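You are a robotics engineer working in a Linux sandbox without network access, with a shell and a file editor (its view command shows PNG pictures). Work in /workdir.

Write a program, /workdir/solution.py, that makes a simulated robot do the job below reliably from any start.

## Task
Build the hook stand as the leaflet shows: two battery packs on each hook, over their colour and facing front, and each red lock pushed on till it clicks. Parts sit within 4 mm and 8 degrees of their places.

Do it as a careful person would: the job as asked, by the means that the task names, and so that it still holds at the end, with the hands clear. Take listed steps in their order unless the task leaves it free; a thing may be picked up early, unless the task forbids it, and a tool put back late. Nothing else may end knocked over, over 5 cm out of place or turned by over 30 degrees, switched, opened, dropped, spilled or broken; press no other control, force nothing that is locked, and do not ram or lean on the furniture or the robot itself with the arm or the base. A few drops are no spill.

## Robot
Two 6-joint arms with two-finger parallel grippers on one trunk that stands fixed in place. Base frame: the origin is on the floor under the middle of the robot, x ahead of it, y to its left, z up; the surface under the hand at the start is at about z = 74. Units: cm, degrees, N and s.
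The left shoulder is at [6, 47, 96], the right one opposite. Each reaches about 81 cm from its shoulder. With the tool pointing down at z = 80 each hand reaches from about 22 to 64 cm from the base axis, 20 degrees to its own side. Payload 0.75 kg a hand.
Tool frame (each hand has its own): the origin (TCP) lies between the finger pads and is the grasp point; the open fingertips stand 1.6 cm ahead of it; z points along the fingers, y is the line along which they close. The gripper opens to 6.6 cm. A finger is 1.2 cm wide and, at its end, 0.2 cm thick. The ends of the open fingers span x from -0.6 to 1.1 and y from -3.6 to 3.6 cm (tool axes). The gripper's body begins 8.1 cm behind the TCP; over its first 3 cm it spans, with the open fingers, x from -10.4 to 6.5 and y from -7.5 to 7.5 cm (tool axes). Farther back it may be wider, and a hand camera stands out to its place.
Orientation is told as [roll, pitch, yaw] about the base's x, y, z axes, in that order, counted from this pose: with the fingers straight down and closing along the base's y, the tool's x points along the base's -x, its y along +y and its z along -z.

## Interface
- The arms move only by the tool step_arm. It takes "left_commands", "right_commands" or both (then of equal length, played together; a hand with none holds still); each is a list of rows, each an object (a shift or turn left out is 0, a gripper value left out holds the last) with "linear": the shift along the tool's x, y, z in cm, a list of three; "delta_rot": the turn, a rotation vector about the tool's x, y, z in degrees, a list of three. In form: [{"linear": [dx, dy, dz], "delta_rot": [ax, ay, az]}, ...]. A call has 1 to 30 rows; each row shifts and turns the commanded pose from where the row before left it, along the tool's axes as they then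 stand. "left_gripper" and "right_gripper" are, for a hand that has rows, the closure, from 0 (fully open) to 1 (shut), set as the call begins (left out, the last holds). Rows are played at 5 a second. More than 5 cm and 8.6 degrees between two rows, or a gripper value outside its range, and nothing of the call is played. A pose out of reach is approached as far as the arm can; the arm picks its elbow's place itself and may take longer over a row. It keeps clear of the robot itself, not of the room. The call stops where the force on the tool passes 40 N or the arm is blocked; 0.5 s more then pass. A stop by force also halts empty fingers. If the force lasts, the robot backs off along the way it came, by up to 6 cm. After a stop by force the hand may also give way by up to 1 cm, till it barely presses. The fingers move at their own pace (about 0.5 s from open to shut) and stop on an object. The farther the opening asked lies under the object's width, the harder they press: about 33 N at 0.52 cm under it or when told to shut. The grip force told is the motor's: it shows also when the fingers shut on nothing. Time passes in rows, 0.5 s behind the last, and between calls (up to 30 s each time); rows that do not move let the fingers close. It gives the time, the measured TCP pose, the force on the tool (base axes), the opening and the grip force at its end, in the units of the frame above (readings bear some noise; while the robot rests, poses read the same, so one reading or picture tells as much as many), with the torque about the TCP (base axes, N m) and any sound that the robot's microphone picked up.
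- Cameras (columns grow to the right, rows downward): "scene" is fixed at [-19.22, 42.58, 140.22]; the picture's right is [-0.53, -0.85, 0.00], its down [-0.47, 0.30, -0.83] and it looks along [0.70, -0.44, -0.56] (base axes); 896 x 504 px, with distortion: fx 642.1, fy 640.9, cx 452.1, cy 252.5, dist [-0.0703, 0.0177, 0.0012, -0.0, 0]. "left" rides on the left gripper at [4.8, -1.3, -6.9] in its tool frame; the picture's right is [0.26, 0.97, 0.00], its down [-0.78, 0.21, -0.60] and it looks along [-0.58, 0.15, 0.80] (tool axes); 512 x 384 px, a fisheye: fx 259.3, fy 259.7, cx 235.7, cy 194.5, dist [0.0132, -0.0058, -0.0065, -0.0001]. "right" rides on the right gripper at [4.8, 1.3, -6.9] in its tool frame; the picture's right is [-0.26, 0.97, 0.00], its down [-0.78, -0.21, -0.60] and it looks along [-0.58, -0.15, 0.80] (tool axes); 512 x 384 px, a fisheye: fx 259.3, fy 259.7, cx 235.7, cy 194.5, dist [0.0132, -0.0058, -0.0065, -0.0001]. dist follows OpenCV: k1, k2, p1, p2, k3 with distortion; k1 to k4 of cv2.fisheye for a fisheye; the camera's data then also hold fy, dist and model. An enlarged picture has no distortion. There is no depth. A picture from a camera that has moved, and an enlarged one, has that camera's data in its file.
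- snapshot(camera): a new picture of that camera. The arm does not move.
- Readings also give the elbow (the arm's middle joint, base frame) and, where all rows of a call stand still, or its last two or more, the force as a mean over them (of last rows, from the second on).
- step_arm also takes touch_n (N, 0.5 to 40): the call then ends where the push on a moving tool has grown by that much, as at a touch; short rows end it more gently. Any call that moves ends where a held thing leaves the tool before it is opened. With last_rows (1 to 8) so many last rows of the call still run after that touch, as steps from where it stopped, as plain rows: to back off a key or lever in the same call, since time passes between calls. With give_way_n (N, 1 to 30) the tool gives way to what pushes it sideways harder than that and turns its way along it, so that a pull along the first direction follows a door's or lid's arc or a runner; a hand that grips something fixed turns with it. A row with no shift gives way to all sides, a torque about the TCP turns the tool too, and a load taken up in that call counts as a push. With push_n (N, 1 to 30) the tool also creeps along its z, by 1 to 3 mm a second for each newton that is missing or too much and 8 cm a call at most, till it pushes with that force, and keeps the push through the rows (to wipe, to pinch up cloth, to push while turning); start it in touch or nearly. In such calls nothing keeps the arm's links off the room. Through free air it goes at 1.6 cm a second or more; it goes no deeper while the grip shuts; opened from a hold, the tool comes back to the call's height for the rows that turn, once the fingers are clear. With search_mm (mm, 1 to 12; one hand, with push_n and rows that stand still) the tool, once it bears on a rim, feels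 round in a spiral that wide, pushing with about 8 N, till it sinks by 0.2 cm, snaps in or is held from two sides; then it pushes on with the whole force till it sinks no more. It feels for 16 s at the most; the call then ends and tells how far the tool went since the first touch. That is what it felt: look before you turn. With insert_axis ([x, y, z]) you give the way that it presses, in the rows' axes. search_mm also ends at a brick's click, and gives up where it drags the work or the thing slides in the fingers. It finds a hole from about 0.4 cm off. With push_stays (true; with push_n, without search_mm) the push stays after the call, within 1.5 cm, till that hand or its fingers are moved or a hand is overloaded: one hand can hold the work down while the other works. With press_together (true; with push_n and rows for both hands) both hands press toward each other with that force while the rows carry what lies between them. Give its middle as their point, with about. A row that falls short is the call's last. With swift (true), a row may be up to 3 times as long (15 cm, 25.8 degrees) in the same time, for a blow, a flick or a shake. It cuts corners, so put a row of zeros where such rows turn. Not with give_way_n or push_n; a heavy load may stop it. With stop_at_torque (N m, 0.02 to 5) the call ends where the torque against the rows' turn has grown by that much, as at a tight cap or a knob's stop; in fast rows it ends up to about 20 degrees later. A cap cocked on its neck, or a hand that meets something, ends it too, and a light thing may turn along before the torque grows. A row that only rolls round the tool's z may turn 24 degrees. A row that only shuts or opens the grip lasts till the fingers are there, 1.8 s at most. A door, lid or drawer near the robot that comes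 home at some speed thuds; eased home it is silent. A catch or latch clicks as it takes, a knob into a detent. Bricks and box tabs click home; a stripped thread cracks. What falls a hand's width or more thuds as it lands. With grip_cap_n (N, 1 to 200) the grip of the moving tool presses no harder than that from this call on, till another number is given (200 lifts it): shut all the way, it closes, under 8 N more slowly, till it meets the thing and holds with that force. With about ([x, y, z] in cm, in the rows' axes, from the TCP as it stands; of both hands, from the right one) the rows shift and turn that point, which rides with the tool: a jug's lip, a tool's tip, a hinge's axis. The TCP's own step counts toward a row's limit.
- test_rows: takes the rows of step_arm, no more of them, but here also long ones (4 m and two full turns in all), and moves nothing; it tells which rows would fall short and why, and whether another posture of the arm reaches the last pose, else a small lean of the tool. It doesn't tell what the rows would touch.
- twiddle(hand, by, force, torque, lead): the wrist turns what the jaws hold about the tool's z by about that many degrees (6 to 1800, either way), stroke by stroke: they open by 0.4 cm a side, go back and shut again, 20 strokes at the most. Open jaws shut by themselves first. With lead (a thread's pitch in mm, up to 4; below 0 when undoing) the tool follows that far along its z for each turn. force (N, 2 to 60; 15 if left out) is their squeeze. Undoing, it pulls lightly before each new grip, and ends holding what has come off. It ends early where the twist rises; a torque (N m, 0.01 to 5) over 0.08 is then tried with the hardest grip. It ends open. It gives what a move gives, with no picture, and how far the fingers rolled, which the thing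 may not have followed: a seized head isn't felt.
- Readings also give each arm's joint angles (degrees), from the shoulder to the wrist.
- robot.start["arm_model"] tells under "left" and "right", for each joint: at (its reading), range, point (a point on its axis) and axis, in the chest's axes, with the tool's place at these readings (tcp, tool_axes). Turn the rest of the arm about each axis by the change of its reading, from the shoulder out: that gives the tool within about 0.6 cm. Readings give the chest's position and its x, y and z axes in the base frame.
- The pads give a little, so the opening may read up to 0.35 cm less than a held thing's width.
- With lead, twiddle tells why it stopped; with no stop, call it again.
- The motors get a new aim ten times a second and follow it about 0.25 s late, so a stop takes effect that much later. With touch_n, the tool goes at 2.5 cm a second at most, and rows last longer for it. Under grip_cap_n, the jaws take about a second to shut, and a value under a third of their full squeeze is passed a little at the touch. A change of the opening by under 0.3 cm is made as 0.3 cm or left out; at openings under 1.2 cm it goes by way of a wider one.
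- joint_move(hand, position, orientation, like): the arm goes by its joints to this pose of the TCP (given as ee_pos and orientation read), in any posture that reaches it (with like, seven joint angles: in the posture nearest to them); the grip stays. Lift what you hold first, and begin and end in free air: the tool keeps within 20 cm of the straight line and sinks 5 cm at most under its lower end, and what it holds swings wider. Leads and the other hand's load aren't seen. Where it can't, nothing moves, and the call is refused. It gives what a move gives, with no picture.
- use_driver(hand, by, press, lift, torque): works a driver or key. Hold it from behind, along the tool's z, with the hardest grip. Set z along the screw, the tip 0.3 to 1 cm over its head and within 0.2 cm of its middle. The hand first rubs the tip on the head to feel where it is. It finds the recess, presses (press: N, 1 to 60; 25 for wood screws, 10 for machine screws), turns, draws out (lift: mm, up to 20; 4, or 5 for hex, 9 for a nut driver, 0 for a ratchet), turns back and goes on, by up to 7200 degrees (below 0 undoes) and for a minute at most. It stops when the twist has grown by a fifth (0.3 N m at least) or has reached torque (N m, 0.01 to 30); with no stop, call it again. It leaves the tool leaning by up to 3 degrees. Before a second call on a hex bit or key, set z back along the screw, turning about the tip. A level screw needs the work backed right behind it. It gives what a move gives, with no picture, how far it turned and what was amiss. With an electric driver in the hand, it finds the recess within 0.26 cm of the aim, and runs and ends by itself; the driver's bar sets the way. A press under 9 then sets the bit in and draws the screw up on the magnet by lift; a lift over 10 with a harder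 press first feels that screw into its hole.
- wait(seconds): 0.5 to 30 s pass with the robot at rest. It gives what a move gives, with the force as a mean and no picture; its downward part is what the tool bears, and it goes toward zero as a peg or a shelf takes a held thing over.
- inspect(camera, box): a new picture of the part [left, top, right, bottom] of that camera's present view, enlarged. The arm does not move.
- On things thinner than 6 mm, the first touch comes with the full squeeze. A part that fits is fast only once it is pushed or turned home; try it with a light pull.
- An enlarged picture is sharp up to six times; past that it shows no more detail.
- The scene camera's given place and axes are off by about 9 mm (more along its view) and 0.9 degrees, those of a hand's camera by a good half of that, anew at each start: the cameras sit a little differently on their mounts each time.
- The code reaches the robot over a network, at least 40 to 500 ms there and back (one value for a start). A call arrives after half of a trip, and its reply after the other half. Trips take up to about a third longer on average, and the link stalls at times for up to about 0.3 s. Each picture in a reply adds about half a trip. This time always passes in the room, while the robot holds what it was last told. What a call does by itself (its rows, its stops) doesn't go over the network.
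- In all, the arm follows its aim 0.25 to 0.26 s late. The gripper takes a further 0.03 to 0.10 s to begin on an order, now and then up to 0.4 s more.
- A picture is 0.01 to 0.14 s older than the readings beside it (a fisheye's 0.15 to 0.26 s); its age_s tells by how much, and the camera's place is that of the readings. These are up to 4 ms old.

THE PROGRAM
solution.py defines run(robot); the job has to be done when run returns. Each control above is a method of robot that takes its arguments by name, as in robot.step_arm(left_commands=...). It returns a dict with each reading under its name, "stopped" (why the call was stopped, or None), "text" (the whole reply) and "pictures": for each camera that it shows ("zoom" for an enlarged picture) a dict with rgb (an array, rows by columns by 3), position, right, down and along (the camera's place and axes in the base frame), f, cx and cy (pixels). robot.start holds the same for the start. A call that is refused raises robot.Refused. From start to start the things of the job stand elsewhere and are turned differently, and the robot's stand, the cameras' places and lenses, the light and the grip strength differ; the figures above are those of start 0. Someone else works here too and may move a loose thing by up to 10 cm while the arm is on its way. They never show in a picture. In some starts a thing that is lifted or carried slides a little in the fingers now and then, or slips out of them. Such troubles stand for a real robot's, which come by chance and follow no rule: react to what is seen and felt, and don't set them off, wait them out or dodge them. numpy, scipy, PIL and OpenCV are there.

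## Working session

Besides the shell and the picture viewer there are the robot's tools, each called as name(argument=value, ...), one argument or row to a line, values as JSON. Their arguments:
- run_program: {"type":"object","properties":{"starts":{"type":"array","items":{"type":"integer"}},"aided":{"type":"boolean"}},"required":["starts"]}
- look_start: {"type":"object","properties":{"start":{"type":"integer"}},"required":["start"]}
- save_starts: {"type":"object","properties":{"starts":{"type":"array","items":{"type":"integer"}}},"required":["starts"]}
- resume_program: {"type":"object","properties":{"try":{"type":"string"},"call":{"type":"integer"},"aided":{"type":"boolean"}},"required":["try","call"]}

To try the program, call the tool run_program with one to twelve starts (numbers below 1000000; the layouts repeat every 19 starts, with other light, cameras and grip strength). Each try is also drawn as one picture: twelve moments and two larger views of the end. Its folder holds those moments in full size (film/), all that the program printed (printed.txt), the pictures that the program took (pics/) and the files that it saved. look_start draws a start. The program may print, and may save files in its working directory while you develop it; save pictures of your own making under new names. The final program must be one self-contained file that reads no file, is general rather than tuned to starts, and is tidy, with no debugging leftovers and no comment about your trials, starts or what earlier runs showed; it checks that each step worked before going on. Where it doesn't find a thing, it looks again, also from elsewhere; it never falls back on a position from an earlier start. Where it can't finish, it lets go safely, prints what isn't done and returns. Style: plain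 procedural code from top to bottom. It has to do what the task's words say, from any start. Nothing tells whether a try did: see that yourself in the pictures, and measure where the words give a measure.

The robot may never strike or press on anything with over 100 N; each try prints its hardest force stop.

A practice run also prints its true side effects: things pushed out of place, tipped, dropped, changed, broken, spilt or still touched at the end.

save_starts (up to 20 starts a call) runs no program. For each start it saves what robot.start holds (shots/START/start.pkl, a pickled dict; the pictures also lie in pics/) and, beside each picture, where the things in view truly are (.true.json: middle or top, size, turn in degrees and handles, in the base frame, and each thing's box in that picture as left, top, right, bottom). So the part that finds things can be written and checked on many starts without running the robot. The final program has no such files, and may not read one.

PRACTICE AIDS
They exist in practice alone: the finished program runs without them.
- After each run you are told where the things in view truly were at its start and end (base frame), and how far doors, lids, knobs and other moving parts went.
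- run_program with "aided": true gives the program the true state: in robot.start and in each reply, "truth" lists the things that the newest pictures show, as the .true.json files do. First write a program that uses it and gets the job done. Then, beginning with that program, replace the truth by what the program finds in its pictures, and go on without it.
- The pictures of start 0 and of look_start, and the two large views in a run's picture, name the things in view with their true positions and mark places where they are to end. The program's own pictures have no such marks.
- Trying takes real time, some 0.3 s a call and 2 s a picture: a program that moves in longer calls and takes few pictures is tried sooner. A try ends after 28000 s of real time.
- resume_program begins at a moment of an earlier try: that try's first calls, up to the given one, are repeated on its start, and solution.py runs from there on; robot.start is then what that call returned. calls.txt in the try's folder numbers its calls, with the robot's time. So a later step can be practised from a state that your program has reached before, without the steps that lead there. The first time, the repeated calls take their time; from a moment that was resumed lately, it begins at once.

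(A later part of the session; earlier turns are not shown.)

```bash
cd /workdir/src; cat c_motion.py
```

```text
# ---------------------------------------------------------------- moving

SAG = np.array([0, 0.16, 0.15, 0.64, 0.28, 0])          # degrees that a joint gives per N m of weight
GIVE = np.array([0.65, 0.16, 0.15, 0.64, 0.28, 0.6])     # degrees of aim that make it press with 1 N m
DEAD_BAND = np.array([0.3, 0.19, 0.19, 0.05, 0.03, 0.3])  # degrees that it trails by friction, plus 0.07 per N m


class Setback(Exception):
    """A step did not work; the caller looks at how things stand and goes on from there."""


def joints(w, hand):
    return w['nodes'][hand]['q'] + w['nodes'][hand]['zero']


def held_by(w, hand):
    return next((name for name, node in w['nodes'].items() if node['parent'] == hand and 'shape' in node), None)


def reset_aim(w, hand):
    """Sets the motors' aim, which a stop leaves unknown, to where the arm is."""
    arm = w['nodes'][hand]
    q = arm['q'] - SAG * gravity_torque(hand, arm['q'])
    arm.update(aim=forward(hand, q), push=np.zeros(6), drift=np.zeros(6))
    angles = Rotation.from_matrix(arm['aim'][:3, :3] @ TOOL_DOWN).as_euler('xyz', degrees=True)
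    try:
        take_readings(w, w['robot'].joint_move(hand=hand, position=arm['aim'][:3, 3].tolist(),
                                               orientation=angles.tolist(), like=np.insert(q, 2, 0).tolist()))
    except w['robot'].Refused:
        pass


def send_rows(w, hand, rows, **options):
    for k in range(0, len(rows), 30):
        reply = w['robot'].step_arm(**{hand + '_commands': rows[k:k + 30]}, **options)
        take_readings(w, reply)
        if reply['stopped']:
            reset_aim(w, hand)
            raise Setback('the %s arm stopped: %s' % (hand, reply['stopped']))
    return reply


def play(w, hand, path, still=3, free=True, torque=None, pace=4.8, **options):
    """Leads the arm through these true joint angles, aiming off for weight, friction and the torque to be exerted."""
    arm = w['nodes'][hand]
    rows, at = [], arm['q']
    for q in path:
        wanted = q - arm['zero']
        weight = gravity_torque(hand, wanted)
        moves = np.abs(wanted - at) > 0.04
        arm['push'] = np.where(moves, np.sign(wanted - at), 0.5 * arm['push']) if torque is None else np.tanh(2 * torque)
        at = np.where(moves, wanted, at)
        aim = wanted - SAG * weight - arm['drift'] + arm['push'] * (DEAD_BAND + 0.07 * np.abs(weight))
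        for T in blend(arm['aim'], forward(hand, aim if torque is None else aim + GIVE * torque), pace, 1.73 * pace):
            d = twist(inv(arm['aim']) @ T)
            rows.append({'linear': d[3:].tolist(), 'delta_rot': d[:3].tolist()})
            arm['aim'] = T
    reply = send_rows(w, hand, rows + [{}] * still, **options)
    if free:
        arm['drift'] = np.clip(arm['drift'] + 0.5 * (arm['q'] - at), -2, 2)
    return reply


def press(w, hand, T, force):
    """Makes the hand, which something stops at the tool pose T, press on it with this force (base axes)."""
    q = inverse(hand, T)
    torque = np.degrees(0.01) * (np.array(force, float) @ T[:3, :3]) @ screws(hand, q)[3:]
    return play(w, hand, [q], free=False, torque=torque, pace=1.2)


def reachable(q, margin=0.0):
    return ((q > LOWEST + margin) & (q < HIGHEST - margin)).all(-1)


def go_straight(w, hand, T, step=2.0, **options):
    path = inverse(hand, blend(where(w, hand), T, step))
    if not reachable(path, -4).all() or np.abs(np.diff(np.vstack([joints(w, hand), path]), axis=0)).max() > 40:
        raise Setback('the %s arm cannot go straight there' % hand)
    return play(w, hand, path, **options)


def settle(w, hand, T, within=0.09, tries=3, **options):
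    """Goes straight to the tool pose T and corrects what is left; returns how far off the tool ends."""
    for _ in range(tries):
        go_straight(w, hand, T, **options)
        off = twist(inv(T) @ where(w, hand))
        if norm(off[3:]) < within and norm(off[:3]) < 5 * within:
            break
    return norm(off[3:])


def set_grip(w, hand, opening, force=200):
    w['nodes'][hand]['shut'] = opening == 0
    closure = float(np.clip(1 - opening / FULL_OPENING, 0, 1))
    rows = [{}] * (3 if force == 200 else 7)
    return send_rows(w, hand, rows, **{hand + '_gripper': closure, 'grip_cap_n': force})


def hand_points(hand, width):
    """Sample points of a gripper in its tool frame, and the room that each should keep."""
    points = np.vstack([carry(T, shape['points']) for _, shape, T in gripper_bodies(hand, np.eye(4), width)])
    return points, np.interp(points[:, 2], (-8, -3, 1.6), (0.6, 0.3, 0))


def arm_room(hand, q, points, margin, scene):
    """The clearance of the hand (given by its points) and the forearm in each of the postures q."""
    _, elbow, tool = arm_frames(hand, q)
    return np.minimum(clearance(scene, carry(tool, points), margin), clearance(scene, carry(elbow, LINK['points']), 0.8))


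def obstacles(w, hand, leave_out=(), more=()):
    return scenery(thing_bodies(w, leave_out) + arm_bodies(w, OTHER[hand]) + [('trunk', TRUNK, np.eye(4)), *more])


def joint_line(hand, a, b):
    """Postures from a (left out) to b, spaced for one row each."""
    tools = forward(hand, np.linspace(a, b, 9))
    d = twist(inv(tools[:-1]) @ tools[1:])
    n = int(8 * max(norm(d[:, 3:], axis=1).max() / 3.5, norm(d[:, :3], axis=1).max() / 7)) + 1
    return np.linspace(a, b, n + 1)[1:]


def find_way(w, hand, goal):
    """Postures that lead the arm, and what it holds, to the goal posture without touching anything."""
    load = held_by(w, hand)
    points, margin = hand_points(hand, w['nodes'][hand]['width'])
    if load:
        cargo = carry(w['nodes'][load]['T'], w['nodes'][load]['shape']['points'])
        points, margin = np.vstack([points, cargo]), np.r_[margin, np.zeros(len(cargo))]
    scene = obstacles(w, hand, [load])
    ends = np.array([joints(w, hand), goal])
    end_room, end_places = arm_room(hand, ends, points, margin, scene), forward(hand, ends)[:, :3, 3]

    def is_clear(a, b):
        q = np.linspace(a, b, 2 * len(joint_line(hand, a, b)) + 1)
        away = norm(forward(hand, q)[:, None, :3, 3] - end_places, axis=2)
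        needed = np.minimum((np.minimum(end_room, 1.0) - 0.25 + 0.15 * away).min(1), 1.3)
        return all((arm_room(hand, q[k::4], points, margin, scene) >= needed[k::4]).all() for k in range(min(4, len(q))))

    if is_clear(*ends):
        return joint_line(hand, *ends)
    random = np.random.default_rng(0)
    trees = [[[ends[0]]], [[ends[1]]]]
    for trial in range(300):
        side, size = trial % 2, min(4 + trial * 0.6, 35)
        branch = trees[side][random.integers(len(trees[side])) if trial > 60 else 0]
        jump = random.normal(size=6) * [0.5, 0.5, 0.7, 1, 0.7, 1] - [0, 0.8, 0, 0, 0, 0]
        q = np.clip(branch[-1] + size * jump + random.uniform(0, 0.4) * (ends[1 - side] - branch[-1]), LOWEST, HIGHEST)
        if is_clear(branch[-1], q):
            trees[side].append(branch + [q])
            for other in [trees[1 - side][0]] + trees[1 - side][1:][-3:]:
                if is_clear(q, other[-1]):
                    stops = (branch + [q] + other[::-1])[::1 - 2 * side]
                    return np.vstack([np.vstack([joint_line(hand, a, b), b]) for a, b in zip(stops, stops[1:])])
    raise Setback('the %s arm finds no free way' % hand)


def travel(w, hand, goal, **options):
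    """Moves the arm to a posture or tool pose through free air."""
    q = inverse(hand, goal) if goal.ndim == 2 else goal
    if not reachable(q, -4):
        raise Setback('the %s arm cannot reach there' % hand)
    play(w, hand, find_way(w, hand, q), still=4, **options)


def rest(w, hand):
    if np.abs(joints(w, hand) - REST).max() > 8:
        travel(w, hand, REST)


# ---------------------------------------------------------------- choosing grasps

DOWN = pose(turn=(0, 180, 0))
BACK_OFF = 4.5
PASS_COST = 5.0


def pinches(points, turns, depth, width, cost):
    """Grasps (tool poses in the part's frame) that pinch each point, in each turn, so deep behind the fingertips."""
    turns = np.reshape(turns, (-1, 4, 4))
    return [{'tool': pose(point) @ turn @ roll @ pose((0.08 * depth - 0.35, 0, depth - 1.6)), 'point': np.array(point, float),
             'width': width, 'depth': depth, 'cost': cost(point)}
            for point in points for turn in turns for roll in spin('z', (0, 180))]


def grasps_for(kind):
    """Ways to hold a part; the cost says how unfit a way is for putting the part in its place."""
    around = np.arange(0, 360, 15)
    sideways = spin('x', np.arange(-75, 76, 15)) @ spin('z', 90) @ DOWN
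    if kind == 'bar':
        level = spin('z', around) @ spin('x', 90) @ spin('y', -90) @ DOWN
        return (pinches([(0, y, 1.35) for y in (0, 7.4, -7.4)], sideways, 0.3, 1.0, lambda p: 0.2 * abs(p[1]))
                + pinches([(0, y, 1.55) for y in (0, 7.4, -7.4)], level, 0.35, 3.1, lambda p: 0.2 * abs(p[1])))
    if kind == 'pack':
        edges = [(0, 0, z) for z in (3.4, 1.7, 0, -1.7, -3.4)]
        return (pinches(edges, spin('y', around) @ DOWN, 0.6, 5.6, lambda p: 0.15 * (3.4 - p[2]))
                + pinches([(0, y, 2.8) for y in (1.8, -1.8)], sideways, 0.3, 0.26, lambda p: 2))
    round_about = spin('x', np.arange(0, 360, 22.5))[:, None] @ spin('y', np.arange(-72, 73, 12)) @ DOWN
    if kind == 'hook':
        along = carry(PEG, box((-2.6, -4.2, -5.8, -7.4), 0, 0))
        return pinches(along, round_about, 0.7, 0.4, lambda p: 0.6 * (-2.6 - p[0]))
    ends = spin('x', np.arange(0, 360, 22.5)) @ spin('z', 90) @ DOWN
    return pinches([(-0.1, 0, 0)], round_about, 0.4, 1.8, lambda p: 0) + pinches([(0, 0, 0)], ends, 0.3, 2.0, lambda p: np.inf)


def spares_for(kind):
    """More ways to lift a part that is out of its holder: a bar by its top, a hook by its clip."""
    sideways = spin('x', np.arange(0, 360, 5)) @ spin('z', 90) @ DOWN
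    if kind == 'bar':
        return pinches([(0, y, 1.95) for y in (0, 6.5, -6.5, 8.3, -8.3)], sideways, 0.3, 1.0, lambda p: 0.2 * abs(p[1]))
    if kind == 'hook':
        return (pinches([(0, 0, -0.9)], spin('y', np.arange(0, 360, 5)) @ DOWN, 0.5, 2.4, lambda p: np.inf)
                + pinches([(0, 0, -0.5)], sideways, 0.4, 1.69, lambda p: np.inf))
    return []


def opening_for(grasp):
    return min(grasp['width'] + 1.7, FULL_OPENING)


def backed_off(tool, distances=BACK_OFF):
    return tool @ pose(np.multiply.outer(distances, (0, 0, -1)))


def tools_of(grasps):
    return np.array([grasp['tool'] for grasp in grasps])


def rough_room(hand, grasps, T, scene, every):
    """For each grasp on a part at the pose T: the open hand's clearance, judged by every so-manieth of its points."""
    room, widths = np.zeros(len(grasps)), np.array([opening_for(grasp) for grasp in grasps])
    for width in set(widths):
        points, same = hand_points(hand, width)[0][::every], np.nonzero(widths == width)[0]
        for some in np.array_split(same, len(same) // (100 * every) + 1):
            room[some] = clearance(scene, carry(T @ tools_of([grasps[k] for k in some]), points), most=0.5)
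    return room


def free_of_part(shape, grasps):
    """Those of the grasps in which the open hand comes up to the part without touching it."""
    scene = scenery([('part', shape, np.eye(4))])
    farther = [dict(grasp, tool=backed_off(grasp['tool'], 2.0)) for grasp in grasps]
    return list(itertools.compress(grasps, np.minimum(*[rough_room('left', g, np.eye(4), scene, 1) for g in (grasps, farther)]) > 0.3))


def make_kind(solids, kind, symmetries):
    return {'name': kind, 'grasps': free_of_part(make_shape(solids), grasps_for(kind)), 'spares': spares_for(kind), 'symmetries': symmetries}


def makeshifts(kind, points, T, scene, count=24000):
    """Grasps for a part that lies awkwardly at T: shallow ones, and askew ones in which it lines up as the pads shut."""
    random, up = np.random.default_rng(0), T[2, :3]
    grasps = random.choice([grasp for grasp in kind['grasps'] + kind['spares'] if grasp['tool'][:3, 2] @ up < 0.1], count)
    point, depth, width = (np.array([grasp[key] for grasp in grasps]) for key in ('point', 'depth', 'width'))
    short = (depth - 0.3) * random.uniform(-1, 1, count).clip(0)
    swivel, slant = random.normal(size=(2, count)) * np.where(width > 5, 7, [[25], [15]])
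    closing = tools_of(grasps)[:, :3, 1]
    aligned = pose(point, closing * random.uniform(-7, 7, (count, 1))) @ pose(-point) @ backed_off(tools_of(grasps), short)
    askew = pose(point, np.outer(swivel, up)) @ pose(turn=unit(np.cross(closing, up)) * slant[:, None]) @ pose(-point)
    jam = -clearance(scene, carry(T @ askew, points[::len(points) // 50]), most=0.0)
    risks = 1 + 8 * short + ((swivel / 1.7) ** 2 + slant ** 2) / np.where(width > 5, 7, 15) ** 2 + (jam / 0.35) ** 2
    return [dict(grasps[k], tool=askew[k] @ aligned[k], aligned=aligned[k], risk=risks[k]) for k in np.nonzero(risks < 10)[0]]


def strain(q):
    """How awkward a posture is; infinite beyond the joints' limits."""
    beyond = np.maximum([-30, -40, 48, -140, 32, -140] - q, q - [80, 55, 140, 140, 92, 140]).clip(0) / [30, 30, 20, 30, 18, 30]
    return np.where(reachable(q, 1.0), (beyond ** 2).sum(-1), np.inf)


def postures(hand, tools, way):
    """For tool poses in the part's frame: the postures along the part's way, and backing off from its end."""
    tools = tools[..., None, :, :]
    return inverse(hand, np.concatenate([way @ tools, backed_off(way[-1] @ tools, np.array([2, BACK_OFF]))], -3))


def reach_cost(hand, tools, way):
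    q, camera_up = postures(hand, tools, way), (way[-1] @ tools)[..., 2, :3] @ [-0.58, 0, 0.8]
    return np.where(np.ptp(q, axis=-2).max(-1) < 50, strain(q).max(-1), np.inf) + 1.5 * (camera_up + 1)


def fitting_cost(hand, grasps, way):
    """How unfit each grasp is for the fine work at the end of the way: more so far out, or with one finger below."""
    last = way[-1] @ tools_of(grasps)
    stretch = (norm(last[:, :2, 3] - SHOULDER[:2] * [1, SIDE[hand]], axis=1) - 67).clip(0) / 6
    return np.array([grasp['cost'] for grasp in grasps]) + 0.6 * last[:, 2, 1] ** 2 + stretch ** 2


def room_cost(hand, grasp, way, scene):
    """Grows as the open hand's clearance along the way shrinks; infinite if it would touch something."""
    q = postures(hand, grasp['tool'], way)
    points, margin = hand_points(hand, opening_for(grasp))
    if carry(forward(hand, q[len(way) - 1]), points)[:, 2].min() < BOARD_TOP - 1.5:
        return np.inf
    room = arm_room(hand, q, points, margin, scene).min()
    if room < 0.03 and (room < -0.3 or arm_room(hand, q, points, margin / 2, scene).min() < 0.03):
        return np.inf
    return max(0.7 - room, 0) * 3 + max(-room, 0) * 15


def turned(grasp, symmetry):
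    """The same hold on the part after the part's frame is renamed by one of its symmetries."""
    return dict(grasp, tool=symmetry @ grasp['tool'], point=symmetry[:3, :3] @ grasp['point'] + symmetry[:3, 3],
                symmetry=symmetry)


def workable(hand, grasps, way, scene, most, extra=0.0):
    """Up to so many (cost, grasp) pairs with which the hand can take the part along the way, cheapest first."""
    costs = reach_cost(hand, tools_of(grasps), way) + extra
    order, found = np.argsort(costs)[:np.isfinite(costs).sum()], []
    for k in order[rough_room(hand, [grasps[k] for k in order], way[-1], scene, 4) > 0][:1500]:
        cost = costs[k] + room_cost(hand, grasps[k], way, scene)
        if np.isfinite(cost):
            found.append((cost, grasps[k]))
            if len(found) == most:
                break
    return sorted(found, key=lambda pair: pair[0])


def passing_costs(giver, grasp, grasps):
    """For each of the grasps: how tight it is for the other hand to take it while the giver holds the part."""
    tools = tools_of(grasps)
    apart = np.degrees(np.arccos(np.clip(tools[:, :3, 2] @ grasp['tool'][:3, 2], -1, 1)))
    room = np.where(apart > 55, 2.0, 0)
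    scene = scenery([body for width in (grasp['width'], opening_for(grasp)) for body in gripper_bodies(giver, grasp['tool'], width)])
    for width in {g['width'] for g in grasps}:
        same = np.nonzero((room > 0) & [g['width'] == width for g in grasps])[0]
        for opening in (opening_for({'width': width}), width):
            points, margin = hand_points(OTHER[giver], opening)
            for k in range(0, len(same), 100):
                some = same[k:k + 100]
                room[some] = np.minimum(room[some], clearance(scene, carry(tools[some], points), 1.5 * margin))
    return np.where(room > 0.28, 1.5 / room.clip(0.28, 1.5) - 1 + (np.maximum(90 - apart, 0) / 30) ** 2, np.inf)


def meeting(w, name, holds, scene):
    """The cost and the part's pose for passing it between two (hand, grasp) holds."""
    turns = pose(turn=Rotation.random(1500, 0).as_rotvec(degrees=True))
    middle = np.mean([grasp['point'] for _, grasp in holds], axis=0)
    places = carry(where(w, 'kit'), box((-24, -17), (-12, 0, 12), (11, 19, 27)))
    parts = (pose(places)[:, None] @ turns @ pose(-middle)).reshape(-1, 4, 4)
    costs = 0.06 * (parts[:, 2, :3] @ middle + parts[:, 2, 3] - BOARD_TOP)
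    for hand, grasp in holds:
        q = inverse(hand, parts @ grasp['tool'])
        costs = costs + strain(q) + 0.5 * ((parts @ grasp['tool'])[:, 2, :3] @ [-0.58, 0, 0.8] + 1)
        parts, costs = parts[np.isfinite(costs)], costs[np.isfinite(costs)]
    for k in np.argsort(costs)[:150]:
        room = [clearance(scene, carry(parts[k:k + 1], w['nodes'][name]['shape']['points']), most=3.0)[0] - 1]
        links = []
        for hand, grasp in holds:
            q = postures(hand, grasp['tool'], parts[k:k + 1])
            fine = np.isfinite(strain(q)).all() and np.ptp(q, axis=0).max() < 30
            room.append(arm_room(hand, q, *hand_points(hand, opening_for(grasp)), scene).min() if fine else 0)
            links.append(arm_frames(hand, q[0])[1])
        room.append(clearance(scenery([('arm', LINK, links[0])]), carry(links[1], LINK['points'])[None], 5)[0])
        if min(room) > 1.5:
            return costs[k], parts[k]
    return np.inf, None


def lifting_way(w, name):
    return pose(np.outer((3.2, 1.6, 0), (0, 0, 1))) @ where(w, name)


def fixtures(w, leave_out=()):
    return scenery(thing_bodies(w, leave_out) + [('trunk', TRUNK, np.eye(4))])


def grasps_in_place(w, name, way):
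    """(cost, hand, grasp) options, cheapest first, for moving a part along a short way from where it is."""
    grasps, way = w['nodes'][name]['kind']['grasps'], np.concatenate([way, where(w, name)[None], way[-1:]])
    scene = fixtures(w, [name])
    options = [(cost, hand, grasp) for hand in SIDE
               for cost, grasp in workable(hand, grasps, way, scene, 40, fitting_cost(hand, grasps, way))]
    if not options:
        raise Setback('no hand can get at the %s' % name)
    return sorted(options, key=lambda option: option[0])


def first_holds(w, name, daring):
    """For each hand, (cost, grasp) pairs to begin with: the hold that it has, or grasps that lift the resting part."""
    node, scene, way = w['nodes'][name], fixtures(w, [name]), lifting_way(w, name)
    if node['parent'] in SIDE:
        return {node['parent']: [(0, dict(w['nodes'][node['parent']]['grasp'], tool=inv(node['T'])))]}
    if not daring:
        return {hand: workable(hand, node['kind']['grasps'], way, scene, 150) for hand in SIDE}
    grasps = makeshifts(node['kind'], node['shape']['points'], where(w, name), scene)
    options = {hand: workable(hand, grasps, way, scene, 100, np.array([grasp['risk'] for grasp in grasps])) for hand in SIDE}
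    return {hand: [(cost, dict(grasp, tool=grasp['aligned'], approach=grasp['tool'])) for cost, grasp in options[hand]
                   if free_of_part(node['shape'], [grasp])] for hand in SIDE}


def last_holds(hand, kind, way, scene):
    """(cost, grasp) pairs with which the hand can take a part along its way, in any of its symmetric turns."""
    options = {}
    for cost, grasp in workable(hand, kind['grasps'], way, scene, 200, fitting_cost(hand, kind['grasps'], way)):
        for symmetry in kind['symmetries']:
            alike = turned(grasp, inv(symmetry))
            options.setdefault(tuple(alike['tool'].round(1).ravel()), (cost, alike))
    return list(options.values())


def plan(w, name, way, firsts, most_passes=3):
    """The cost of the cheapest chain of holds that takes the part to the end of its way, and that chain.

    A chain is a list of (hand, grasp, pose of the part when that hand takes it); None if there is none.
    """
    kind, scene = w['nodes'][name]['kind'], fixtures(w, [name])
    best = (np.inf, None)
    for hand, options in firsts.items():
        options = [(cost, turned(grasp, s)) for cost, grasp in options for s in kind['symmetries']]
        if options:
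            costs, grasps = zip(*options)
            for cost, grasp in workable(hand, grasps, way, scene, 5, costs + fitting_cost(hand, grasps, way))[:1]:
                if cost < best[0]:
                    best = cost, [(hand, turned(grasp, inv(grasp['symmetry'])), None)]
    chains = [(cost, [(hand, grasp, None)]) for hand, options in firsts.items() for cost, grasp in options]
    lasts = {}
    for passes in range(1, most_passes + 1):
        if best[0] < PASS_COST * passes + 3:
            break
        finished, longer = [], []
        for cost, chain in chains:
            giver, taker = chain[-1][0], OTHER[chain[-1][0]]
            if taker not in lasts:
                lasts[taker] = last_holds(taker, kind, way, scene)
            if lasts[taker]:
                ends, grasps = zip(*lasts[taker])
                total = cost + PASS_COST + np.array(ends) + passing_costs(giver, chain[-1][1], grasps)
                finished += [(total[k], chain, grasps[k]) for k in np.argsort(total)[:3] if np.isfinite(total[k])]
        for cost, chain, grasp in sorted(finished, key=lambda entry: entry[0])[:12]:
            chain = chain + [(OTHER[chain[-1][0]], grasp, None)]
            for k in range(1, len(chain)):
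                if cost < best[0]:
                    extra, part = meeting(w, name, [hold[:2] for hold in chain[k - 1:k + 1]], scene)
                    cost, chain[k] = cost + extra - 1, (*chain[k][:2], part)
            if cost < best[0]:
                best = cost, chain
        if best[0] < PASS_COST * (passes + 1) + 3 or passes == most_passes:
            break
        random = np.random.default_rng(passes)
        for cost, chain in sorted(chains, key=lambda entry: entry[0] + random.uniform(0, 2))[:6]:
            total = cost + PASS_COST + passing_costs(chain[-1][0], chain[-1][1], kind['grasps'])
            longer += [(total[k], chain + [(OTHER[chain[-1][0]], kind['grasps'][k], None)])
                       for k in np.argsort(total + random.uniform(0, 2, len(total)))[:15] if np.isfinite(total[k])]
        chains = longer
    return best
```

```bash
cd /workdir/src; cat d_job.py e_steps.py
```

```text
# ---------------------------------------------------------------- finding the kit

def likeness(picture, material):
    """For each pixel, from 0 to 1: how much it looks like this strong colour."""
    colour, wanted = tint(picture['image'])[..., :2], TINTS[MATERIALS.index(material), :2]
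    along = colour @ wanted / (wanted @ wanted)
    across = colour @ (wanted[::-1] * [1, -1]) / (wanted @ wanted) / np.maximum(along, 0.5)
    return (np.clip((along - 0.45) / 0.25, 0, 1) * np.exp(-(across / 0.35) ** 2)).astype(np.float32)


def find_kit(w, eye):
    """Slides the kit's pattern of coloured things over the table till it matches a picture; True if its outlines fit."""
    picture = take_picture(w, eye)
    marks = [(colour, (-11.2, y, 0.6)) for colour, y in LABELS.items()] + [('red', (-13.5, y, 0.9)) for y in RACK_PLACES]
    marks += [(colour, (x, y, 7)) for x, y, colour in PACK_SLOTS]
    grid = box(np.arange(35, 80), np.arange(-25, 26), np.arange(-15, 16, 5))
    places = pose(grid * [1, 1, 0] + [0, 0, BOARD_TOP], grid * [0, 0, 1])
    blur = picture['f'] * (0.015 if eye == 'scene' else 0.05)
    at = project(picture, carry(inv(where(w, picture['camera'])) @ places, np.array([point for _, point in marks])))
    seen = ((at > 0) & (at < picture['image'].shape[1::-1])).all(2)
    score = 0
    for colour in {colour for colour, _ in marks}:
        near = np.sqrt(cv2.GaussianBlur(likeness(picture, colour), (0, 0), blur)).clip(0, 0.5) * 2
        score = score + (pixels(near, at) * seen)[:, [c == colour for c, _ in marks]].sum(1)
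    put(w, 'kit', None, places[score.argmax()], (0.05, 0.05, 2.5, 1.5, 1.5, 0.1))
    result = measure(w, [picture], [body[0] for body in thing_bodies(w)], 0.68)
    return bool(result) and result['support'] >= 0.68


def start_world(robot):
    w = {'robot': robot, 'nodes': {}, 'P': np.zeros((0, 0)), 'heard': ''}
    for hand in SIDE:
        add_node(w, hand, (0.7, 0.7, 0.7, 2.2, 2.2, 2.2), parent=None, zero=np.zeros(6))
    take_readings(w, robot.start)
    for eye, lens in robot.start['pictures'].items():
        parent = eye if eye in SIDE else None
        mount = inv(w['nodes'][eye]['tool'] if parent else np.eye(4)) @ camera_reading(lens)
        spread = (0.4, 0.4, 0.4, 0.35, 0.35, 0.7) if parent else (0.7, 0.7, 0.7, 0.6, 0.6, 1.3)
        add_node(w, eye + ' camera', spread, parent=parent, T=mount, mount=mount, lens=lens)
    add_node(w, 'kit', np.zeros(6), parent=None, T=pose((55, 0, BOARD_TOP)), shape=make_shape(kit_solids(), 5))
    add_node(w, 'stand', (0.03, 0.03, 0.5, 0.2, 0.2, 0.02), parent='kit', T=pose((-0.53, 0, 0)), shape=make_shape(stand_solids(), 5))

    def add_part(name, kind, solids, at, spread):
        add_node(w, name, spread, parent='kit', T=pose(at), shape=make_shape(solids), kind=kind)

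    bar = make_kind(bar_solids(), 'bar', spin('z', (0, 180)))
    hook = make_kind(hook_solids(), 'hook', spin('z', (0,)))
    pack = make_kind(pack_solids('teal'), 'pack', spin('z', (0,)))
    lock = make_kind(lock_solids(), 'lock', spin('x', np.arange(0, 360, 22.5)))
    add_part('crossbar', bar, bar_solids(), (-20, 0, 0), (0.1, 1, 0.5, 0.15, 0.4, 0.03))
    for k, y in enumerate(RACK_PLACES):
        add_part('hook %d' % (k + 1), hook, hook_solids(), (3.5, y, 5.53), (0.5, 1.5, 1.5, 0.08, 0.3, 0.08))
        add_part('lock %d' % (k + 1), lock, lock_solids(), (-13.5, y, 0.9), (0.1, 0.5, 3, 0.25, 0.15, 0.03))
    for x, y, colour in PACK_SLOTS:
        name = '%s pack %d' % (colour, 1 + ('%s pack 1' % colour in w['nodes']))
        add_part(name, pack, pack_solids(colour), (x, y, 4.75), (0.3, 1.5, 1.5, 0.1, 0.4, 0.04))
    return w


SURVEY = [((46, 14, 79, 0, 87, 31), 6.6), ((59, 10, 91, -14, 58, 104), 1.5),
          ((42, -4, 107, -6, 42, -140), 4.0), ((25, -1, 98, 0, 82, 25), 6.6)]


def survey(w):
    """Finds the kit, then learns the errors of both arms and of all cameras from a few views of it.

    The crossbar, and any part that these views do not show in its holder, is left to be searched for.
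    """
    w['nodes']['crossbar']['lost'] = True
    for hand in SIDE:
        reset_aim(w, hand)
    found = find_kit(w, 'scene')
    for hand in SIDE:
        rest(w, hand)
    found = found or find_kit(w, 'scene')
    for hand, (posture, _) in itertools.product(SIDE, SURVEY):
        if not found:
            travel(w, hand, np.array(posture, float))
            found = find_kit(w, hand)
            rest(w, hand)
    if not found:
        raise Setback('the kit is nowhere to be seen')
    seen = [observe(w, [take_picture(w, 'scene')])]
    for hand in SIDE:
        for posture, opening in SURVEY:
            travel(w, hand, np.array(posture, float), **{hand + '_gripper': 1 - opening / FULL_OPENING})
            picture = take_picture(w, hand)
            measure(w, [picture], [hand])
            seen.append(observe(w, [picture]))
        rest(w, hand)
    for name, node in w['nodes'].items():
        if 'kind' in node and np.median([support[name] for support in seen if name in support] or 0) < 0.6:
            node['lost'] = True


# ---------------------------------------------------------------- looking

def points_of(w, *names):
    return np.vstack([carry(where(w, name), w['nodes'][name]['shape']['points']) for name in names])


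def look(w, eyes, *names, points=None):
    """Corrects the estimate by pictures of these things; returns the first one's support (None: not in view)."""
    points = points_of(w, names[0]) if points is None else points
    return observe(w, [take_picture(w, eye, points) for eye in eyes], names).get(names[0])


def confirm(w, eyes, *names, **options):
    support = look(w, eyes, *names, **options)
    if support is not None and support < 0.6:
        raise Setback('the %s is not where it was thought to be' % names[0])


def share_seen(scene, eye, points):
    return (cast(scene, eye, points - eye)[0] > 1 - 0.8 / norm(points - eye, axis=1)).mean()


def aim_camera(w, hand, points, unlike=(), busy=(), overview=False):
    """Moves a hand to where its camera has a free view of the points, from a side unlike these directions.

    It keeps clear of the busy bodies, too, and for an overview it stays high.  Returns whether it found such a place.
    """
    target = (points.min(0) + points.max(0)) / 2
    ahead = np.array([(-4, 0, 21), (-7, 0, 28)] if overview else [(3.5, 0, 12), (3.5, 0, 20)])
    choices = box(np.arange(-180, 180, 22.5), np.arange(0, 46 if overview else 91, 15), (0, 90, 180, 270))
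    tools = pose(target) @ spin('z', choices[:, 0]) @ spin('y', -choices[:, 1]) @ DOWN @ spin('z', choices[:, 2])
    tools = (tools[:, None] @ pose(-ahead)).reshape(-1, 4, 4)
    q, eyes = inverse(hand, tools), (tools @ w['nodes'][hand + ' camera']['T'])[:, :3, 3]
    costs = 0.6 * strain(q) + np.abs(q - joints(w, hand)).max(1) / 300
    costs[overview & (tools[:, 2, 3] < BOARD_TOP + 21)] = np.inf
    for direction in unlike:
        costs += 2 * (unit(target - eyes) @ direction) ** 4
    scene = obstacles(w, hand, more=busy)
    some = points[::max(len(points) // 30, 1)]
    for k in np.argsort(costs)[:min(200, np.isfinite(costs).sum())]:
        costs[k] -= 1 + 5 * share_seen(scene, eyes[k], some)
    for k in np.argsort(costs)[:min(80, np.isfinite(costs).sum())]:
        if arm_room(hand, q[k:k + 1], *hand_points(hand, w['nodes'][hand]['width']), scene)[0] > 1.8:
            travel(w, hand, q[k])
            return True
    return False


def view_of(w, eye, points):
    return unit(points.mean(0) - where(w, eye + ' camera')[:3, 3])


# ---------------------------------------------------------------- handling parts

SQUEEZE = {'bar': 200, 'hook': 200, 'lock': 200, 'pack': 14}


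def rename_frame(w, name, symmetry):
    """Describes a held part by its frame turned by one of its symmetries."""
    node = w['nodes'][name]
    w['nodes'][node['parent']]['grasp'] = turned(w['nodes'][node['parent']]['grasp'], symmetry)
    F = np.eye(len(w['P']))
    F[node['slot'], node['slot']] = adjoint(symmetry)
    w['P'] = F @ w['P'] @ F.T
    node['T'] = node['T'] @ inv(symmetry)


def may_have_slid(w, name, amount=1.0):
    """Admits that a held part may have turned or shifted between the pads."""
    hand = w['nodes'][name]['parent']
    loosen(w, name, amount * np.array([0.7, 2, 0.7, 0.1, 0.03, 0.1]), w['nodes'][hand]['grasp']['point'])


def clamp(w, hand, name, grasp):
    """The shut pads have centred the part; along them it keeps its place."""
    off = twist(where(w, name, hand) @ grasp.get('approach', grasp['tool'])) * [0, 1, 0, 1, 0, 1]
    w['nodes'][hand]['grasp'] = grasp
    put(w, name, hand, untwist(off) @ inv(grasp['tool']), np.zeros(6))
    loosen(w, name, np.array([1.5, 2, 1.5, 0.15, 0.07, 0.15]) * (2 if 'approach' in grasp else 1), grasp['point'])


def still_holds(w, hand):
    arm = w['nodes'][hand]
    return held_by(w, hand) is not None and arm['width'] > max(arm['grasp']['width'] - 0.7, 0.1)


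def open_and_back_off(w, hand, grasp):
    """Opens the hand, wider than it came if there is room for that, and draws it back."""
    scene, q = obstacles(w, hand), inverse(hand, backed_off(where(w, hand), np.array([0, 2, BACK_OFF])))
    openings = np.minimum(opening_for(grasp) + np.array([0, 0.8, 1.6]), FULL_OPENING)
    rooms = [arm_room(hand, q, *hand_points(hand, opening), scene).min() for opening in openings]
    set_grip(w, hand, openings[np.argmax(np.array(rooms) + 0.1 * openings)])
    go_straight(w, hand, backed_off(where(w, hand)), step=1.0)


def let_go(w, hand, name, parent):
    """Opens the hand, leaves the part with its new parent and backs off."""
    attach(w, name, parent)
    open_and_back_off(w, hand, w['nodes'][hand]['grasp'])


def grip(w, hand, name, grasp):
    """Closes the hand on a part that rests somewhere or that the other hand holds."""
    node = w['nodes'][name]
    giver = node['parent'] if node['parent'] in SIDE else None
    eyes, tool = (hand, giver or 'scene'), grasp.get('approach', grasp['tool'])
    set_grip(w, hand, opening_for(grasp))
    travel(w, hand, backed_off(where(w, name) @ tool))
    for distance in (2.0, 0):
        confirm(w, eyes, name)
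        settle(w, hand, backed_off(where(w, name) @ tool, distance), within=0.4 if distance else 0.2, step=1.0)
    confirm(w, [hand], name)
    if norm((where(w, hand, name) - tool)[:3, 3]) > 0.2:
        settle(w, hand, where(w, name) @ tool, within=0.15)
    set_grip(w, hand, 0, SQUEEZE[node['kind']['name']])
    if not -0.5 < w['nodes'][hand]['width'] - grasp['width'] < (0.9 if 'approach' in grasp else 0.3):
        open_and_back_off(w, hand, grasp)
        raise Setback('the %s hand missed the %s' % (hand, name))
    clamp(w, hand, name, grasp)
    if giver:
        open_and_back_off(w, giver, w['nodes'][giver]['grasp'])
        may_have_slid(w, name)
        confirm(w, eyes, name)
        rest(w, giver)


def pick_up(w, hand, name, grasp):
    """Grips a resting part and lifts it out of its holder; lets it be if it jams there."""
    holder = w['nodes'][name]['parent']
    grip(w, hand, name, grasp)
    start = where(w, hand)
    for height in (1.2, 2.2, 3.4):
        go_straight(w, hand, pose((0, 0, height)) @ start, step=0.6, pace=0.8, free=False)
        if where(w, hand)[2, 3] < start[2, 3] + height - 0.6:
            go_straight(w, hand, start, step=0.6, pace=0.8, free=False)
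            let_go(w, hand, name, holder)
            loosen(w, name, (2, 3, 2, 0.1, 0.15, 0.3))
            raise Setback('the %s jams' % name)
    may_have_slid(w, name)
    confirm(w, (hand, 'scene'), name)


def put_down(w, hand):
    """Sets what the hand holds on a free place of the board."""
    name, arm = held_by(w, hand), w['nodes'][hand]
    part = w['nodes'][name]
    choices = box((-20, -17), np.arange(-16, 17, 4), np.arange(-180, 180, 22.5))
    turns = spin('z', choices[:, 2])[:, None] @ resting_turns(part['shape'])[0]
    tools = ((where(w, 'kit') @ pose(choices * [1, 1, 0] + [0, 0, 0.25]))[:, None] @ turns).reshape(-1, 4, 4) @ inv(part['T'])
    q = inverse(hand, pose(np.outer((0, 4), (0, 0, 1))) @ tools[:, None])
    costs, scene = strain(q).max(1) + 3 * tools[:, 2, 2], obstacles(w, hand, [name])
    points, margin = hand_points(hand, opening_for(arm['grasp']))
    points, margin = np.vstack([points, carry(part['T'], part['shape']['points'])]), np.pad(margin, (0, len(part['shape']['points'])))
    for k in np.argsort(costs)[:np.isfinite(costs).sum()]:
        if arm_room(hand, q[k], points, margin, scene).min() > 0.1:
            travel(w, hand, q[k, 1])
            ease(w, hand, pose((0, 0, -0.2)) @ tools[k])
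            let_go(w, hand, name, 'kit')
            loosen(w, name, (3, 3, 3, 0.2, 0.2, 0.2))
            return
    raise Setback('there is no place to put the %s down' % name)


def rake(w, name, count=3000):
    """Sets shut fingertips down behind a part and draws it some way toward the open front of the board."""
    points, random = points_of(w, name), np.random.default_rng(0)
    ground, around, everything = points[:, 2].min(), fixtures(w, [name]), fixtures(w)
    body = points[points[:, 2] > ground + 0.6]
    turn, length = random.normal(0, 50, count), random.uniform(2.5, 7, count)
    along = -(where(w, 'kit') @ spin('z', turn))[:, :3, 0]
    anchors = (body.mean(0) + random.choice(body, count)) / 2
    offsets = body - anchors[:, None]
    ahead = np.einsum('npk,nk->np', offsets, along)
    in_lane = (offsets[..., :2] ** 2).sum(2) - ahead ** 2 < 1
    gap = random.uniform(0.8, 4, count)
    tips = anchors + along * ((ahead * in_lane).min(1) - gap)[:, None]
    lean = spin('z', random.uniform(-100, 100, count)) @ spin('y', -random.uniform(0, 60, count))
    tools = pose(tips) @ lean @ DOWN @ spin('z', random.uniform(0, 360, count)) @ pose((-0.35, 0, -1.6))
    tools[:, 2, 3] += ground + 0.3 - carry(tools, FINGER_SECTIONS[0])[..., 2].min(1)
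    strokes = along * (gap + length)[:, None]
    ways = pose(strokes[:, None] * np.c_[[0, 0, 0.5, 1, 1]] + np.outer((3, 0, 0, 0, 3), (0, 0, 1))) @ tools[:, None]
    costs = np.array([strain(inverse(hand, ways)).max(1) for hand in SIDE]) + (turn / 50) ** 2 + 0.4 * (gap - length)
    for k in np.argsort(costs, axis=None)[:np.isfinite(costs).sum()]:
        hand, k = list(SIDE)[k // count], k % count
        q, fist = inverse(hand, ways[k]), hand_points(hand, 0)
        swept = points + np.outer(np.arange(0.5, length[k]), along[k])[:, None] + [0, 0, 0.3]
        if (arm_room(hand, q[:2], *fist, everything).min() > 0.1 and arm_room(hand, q[2:], *fist, around).min() > 0.1
                and clearance(around, swept).min() > 0):
            break
    else:
        raise Setback('no hand can get at the %s' % name)
    rest(w, OTHER[hand])
    set_grip(w, hand, 0)
    travel(w, hand, q[0])
    confirm(w, (hand, 'scene'), name)
    settle(w, hand, ways[k, 1], within=0.15, step=1.0)
    for T in blend(ways[k, 1], ways[k, 3], 1.5):
        go_straight(w, hand, T, step=0.5, pace=0.6)
        if norm((where(w, hand) - T)[:3, 3]) > 1.0:
            break
    go_straight(w, hand, pose((0, 0, 3) - 0.5 * along[k]) @ where(w, hand), step=1.0)
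    put(w, name, 'kit', inv(where(w, 'kit')) @ pose(length[k] * along[k]) @ where(w, name), np.ones(6))


def fetch(w, name, way):
    """Gets the part into a hand that can take it along its way; returns that hand."""
    for _ in range(5):
        holder = w['nodes'][name]['parent']
        cost, chain = plan(w, name, way, first_holds(w, name, False))
        if cost > 12 and holder not in SIDE:
            chain = min((cost, chain), plan(w, name, way, first_holds(w, name, True)), key=lambda entry: entry[0])[1]
        if chain is None:
            if holder in SIDE:
                put_down(w, holder)
            else:
                rake(w, name)
            raise Setback('no hand can take the %s to its place' % name)
        if holder not in SIDE:
            rest(w, OTHER[chain[0][0]])
            pick_up(w, chain[0][0], name, chain[0][1])
        elif len(chain) > 1:
            hand, grasp, part = chain[1]
            travel(w, holder, part @ inv(w['nodes'][name]['T']))
            may_have_slid(w, name)
            confirm(w, (holder, 'scene'), name)
            grip(w, hand, name, grasp)
        else:
            rename_frame(w, name, inv(chain[0][1]['symmetry']))
            return holder
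    raise Setback('the %s goes from hand to hand in vain' % name)


def tool_for(w, name, base, goal):
    """The tool pose that gives the held part this pose in the base's frame."""
    return where(w, base) @ goal @ inv(w['nodes'][name]['T'])


def misses(w, name, base, goal, points):
    """How far these points of the part are from where the goal pose has them, in the base's axes."""
    return carry(where(w, name, base), np.array(points, float)) - carry(goal, np.array(points, float))


def ease(w, hand, T, most=6.0, within=0.17):
    """Moves gently to the tool pose T, pushing with about so many N at most; True if it got there."""
    arm = w['nodes'][hand]
    drift = arm['drift']
    for _ in range(5):
        reply = go_straight(w, hand, T, step=0.5, pace=0.6)
        there = norm((where(w, hand) - T)[:3, 3]) < within
        if there or norm(reply[hand + '_mean force']) > most:
            break
    arm['drift'] = drift
    return there
```

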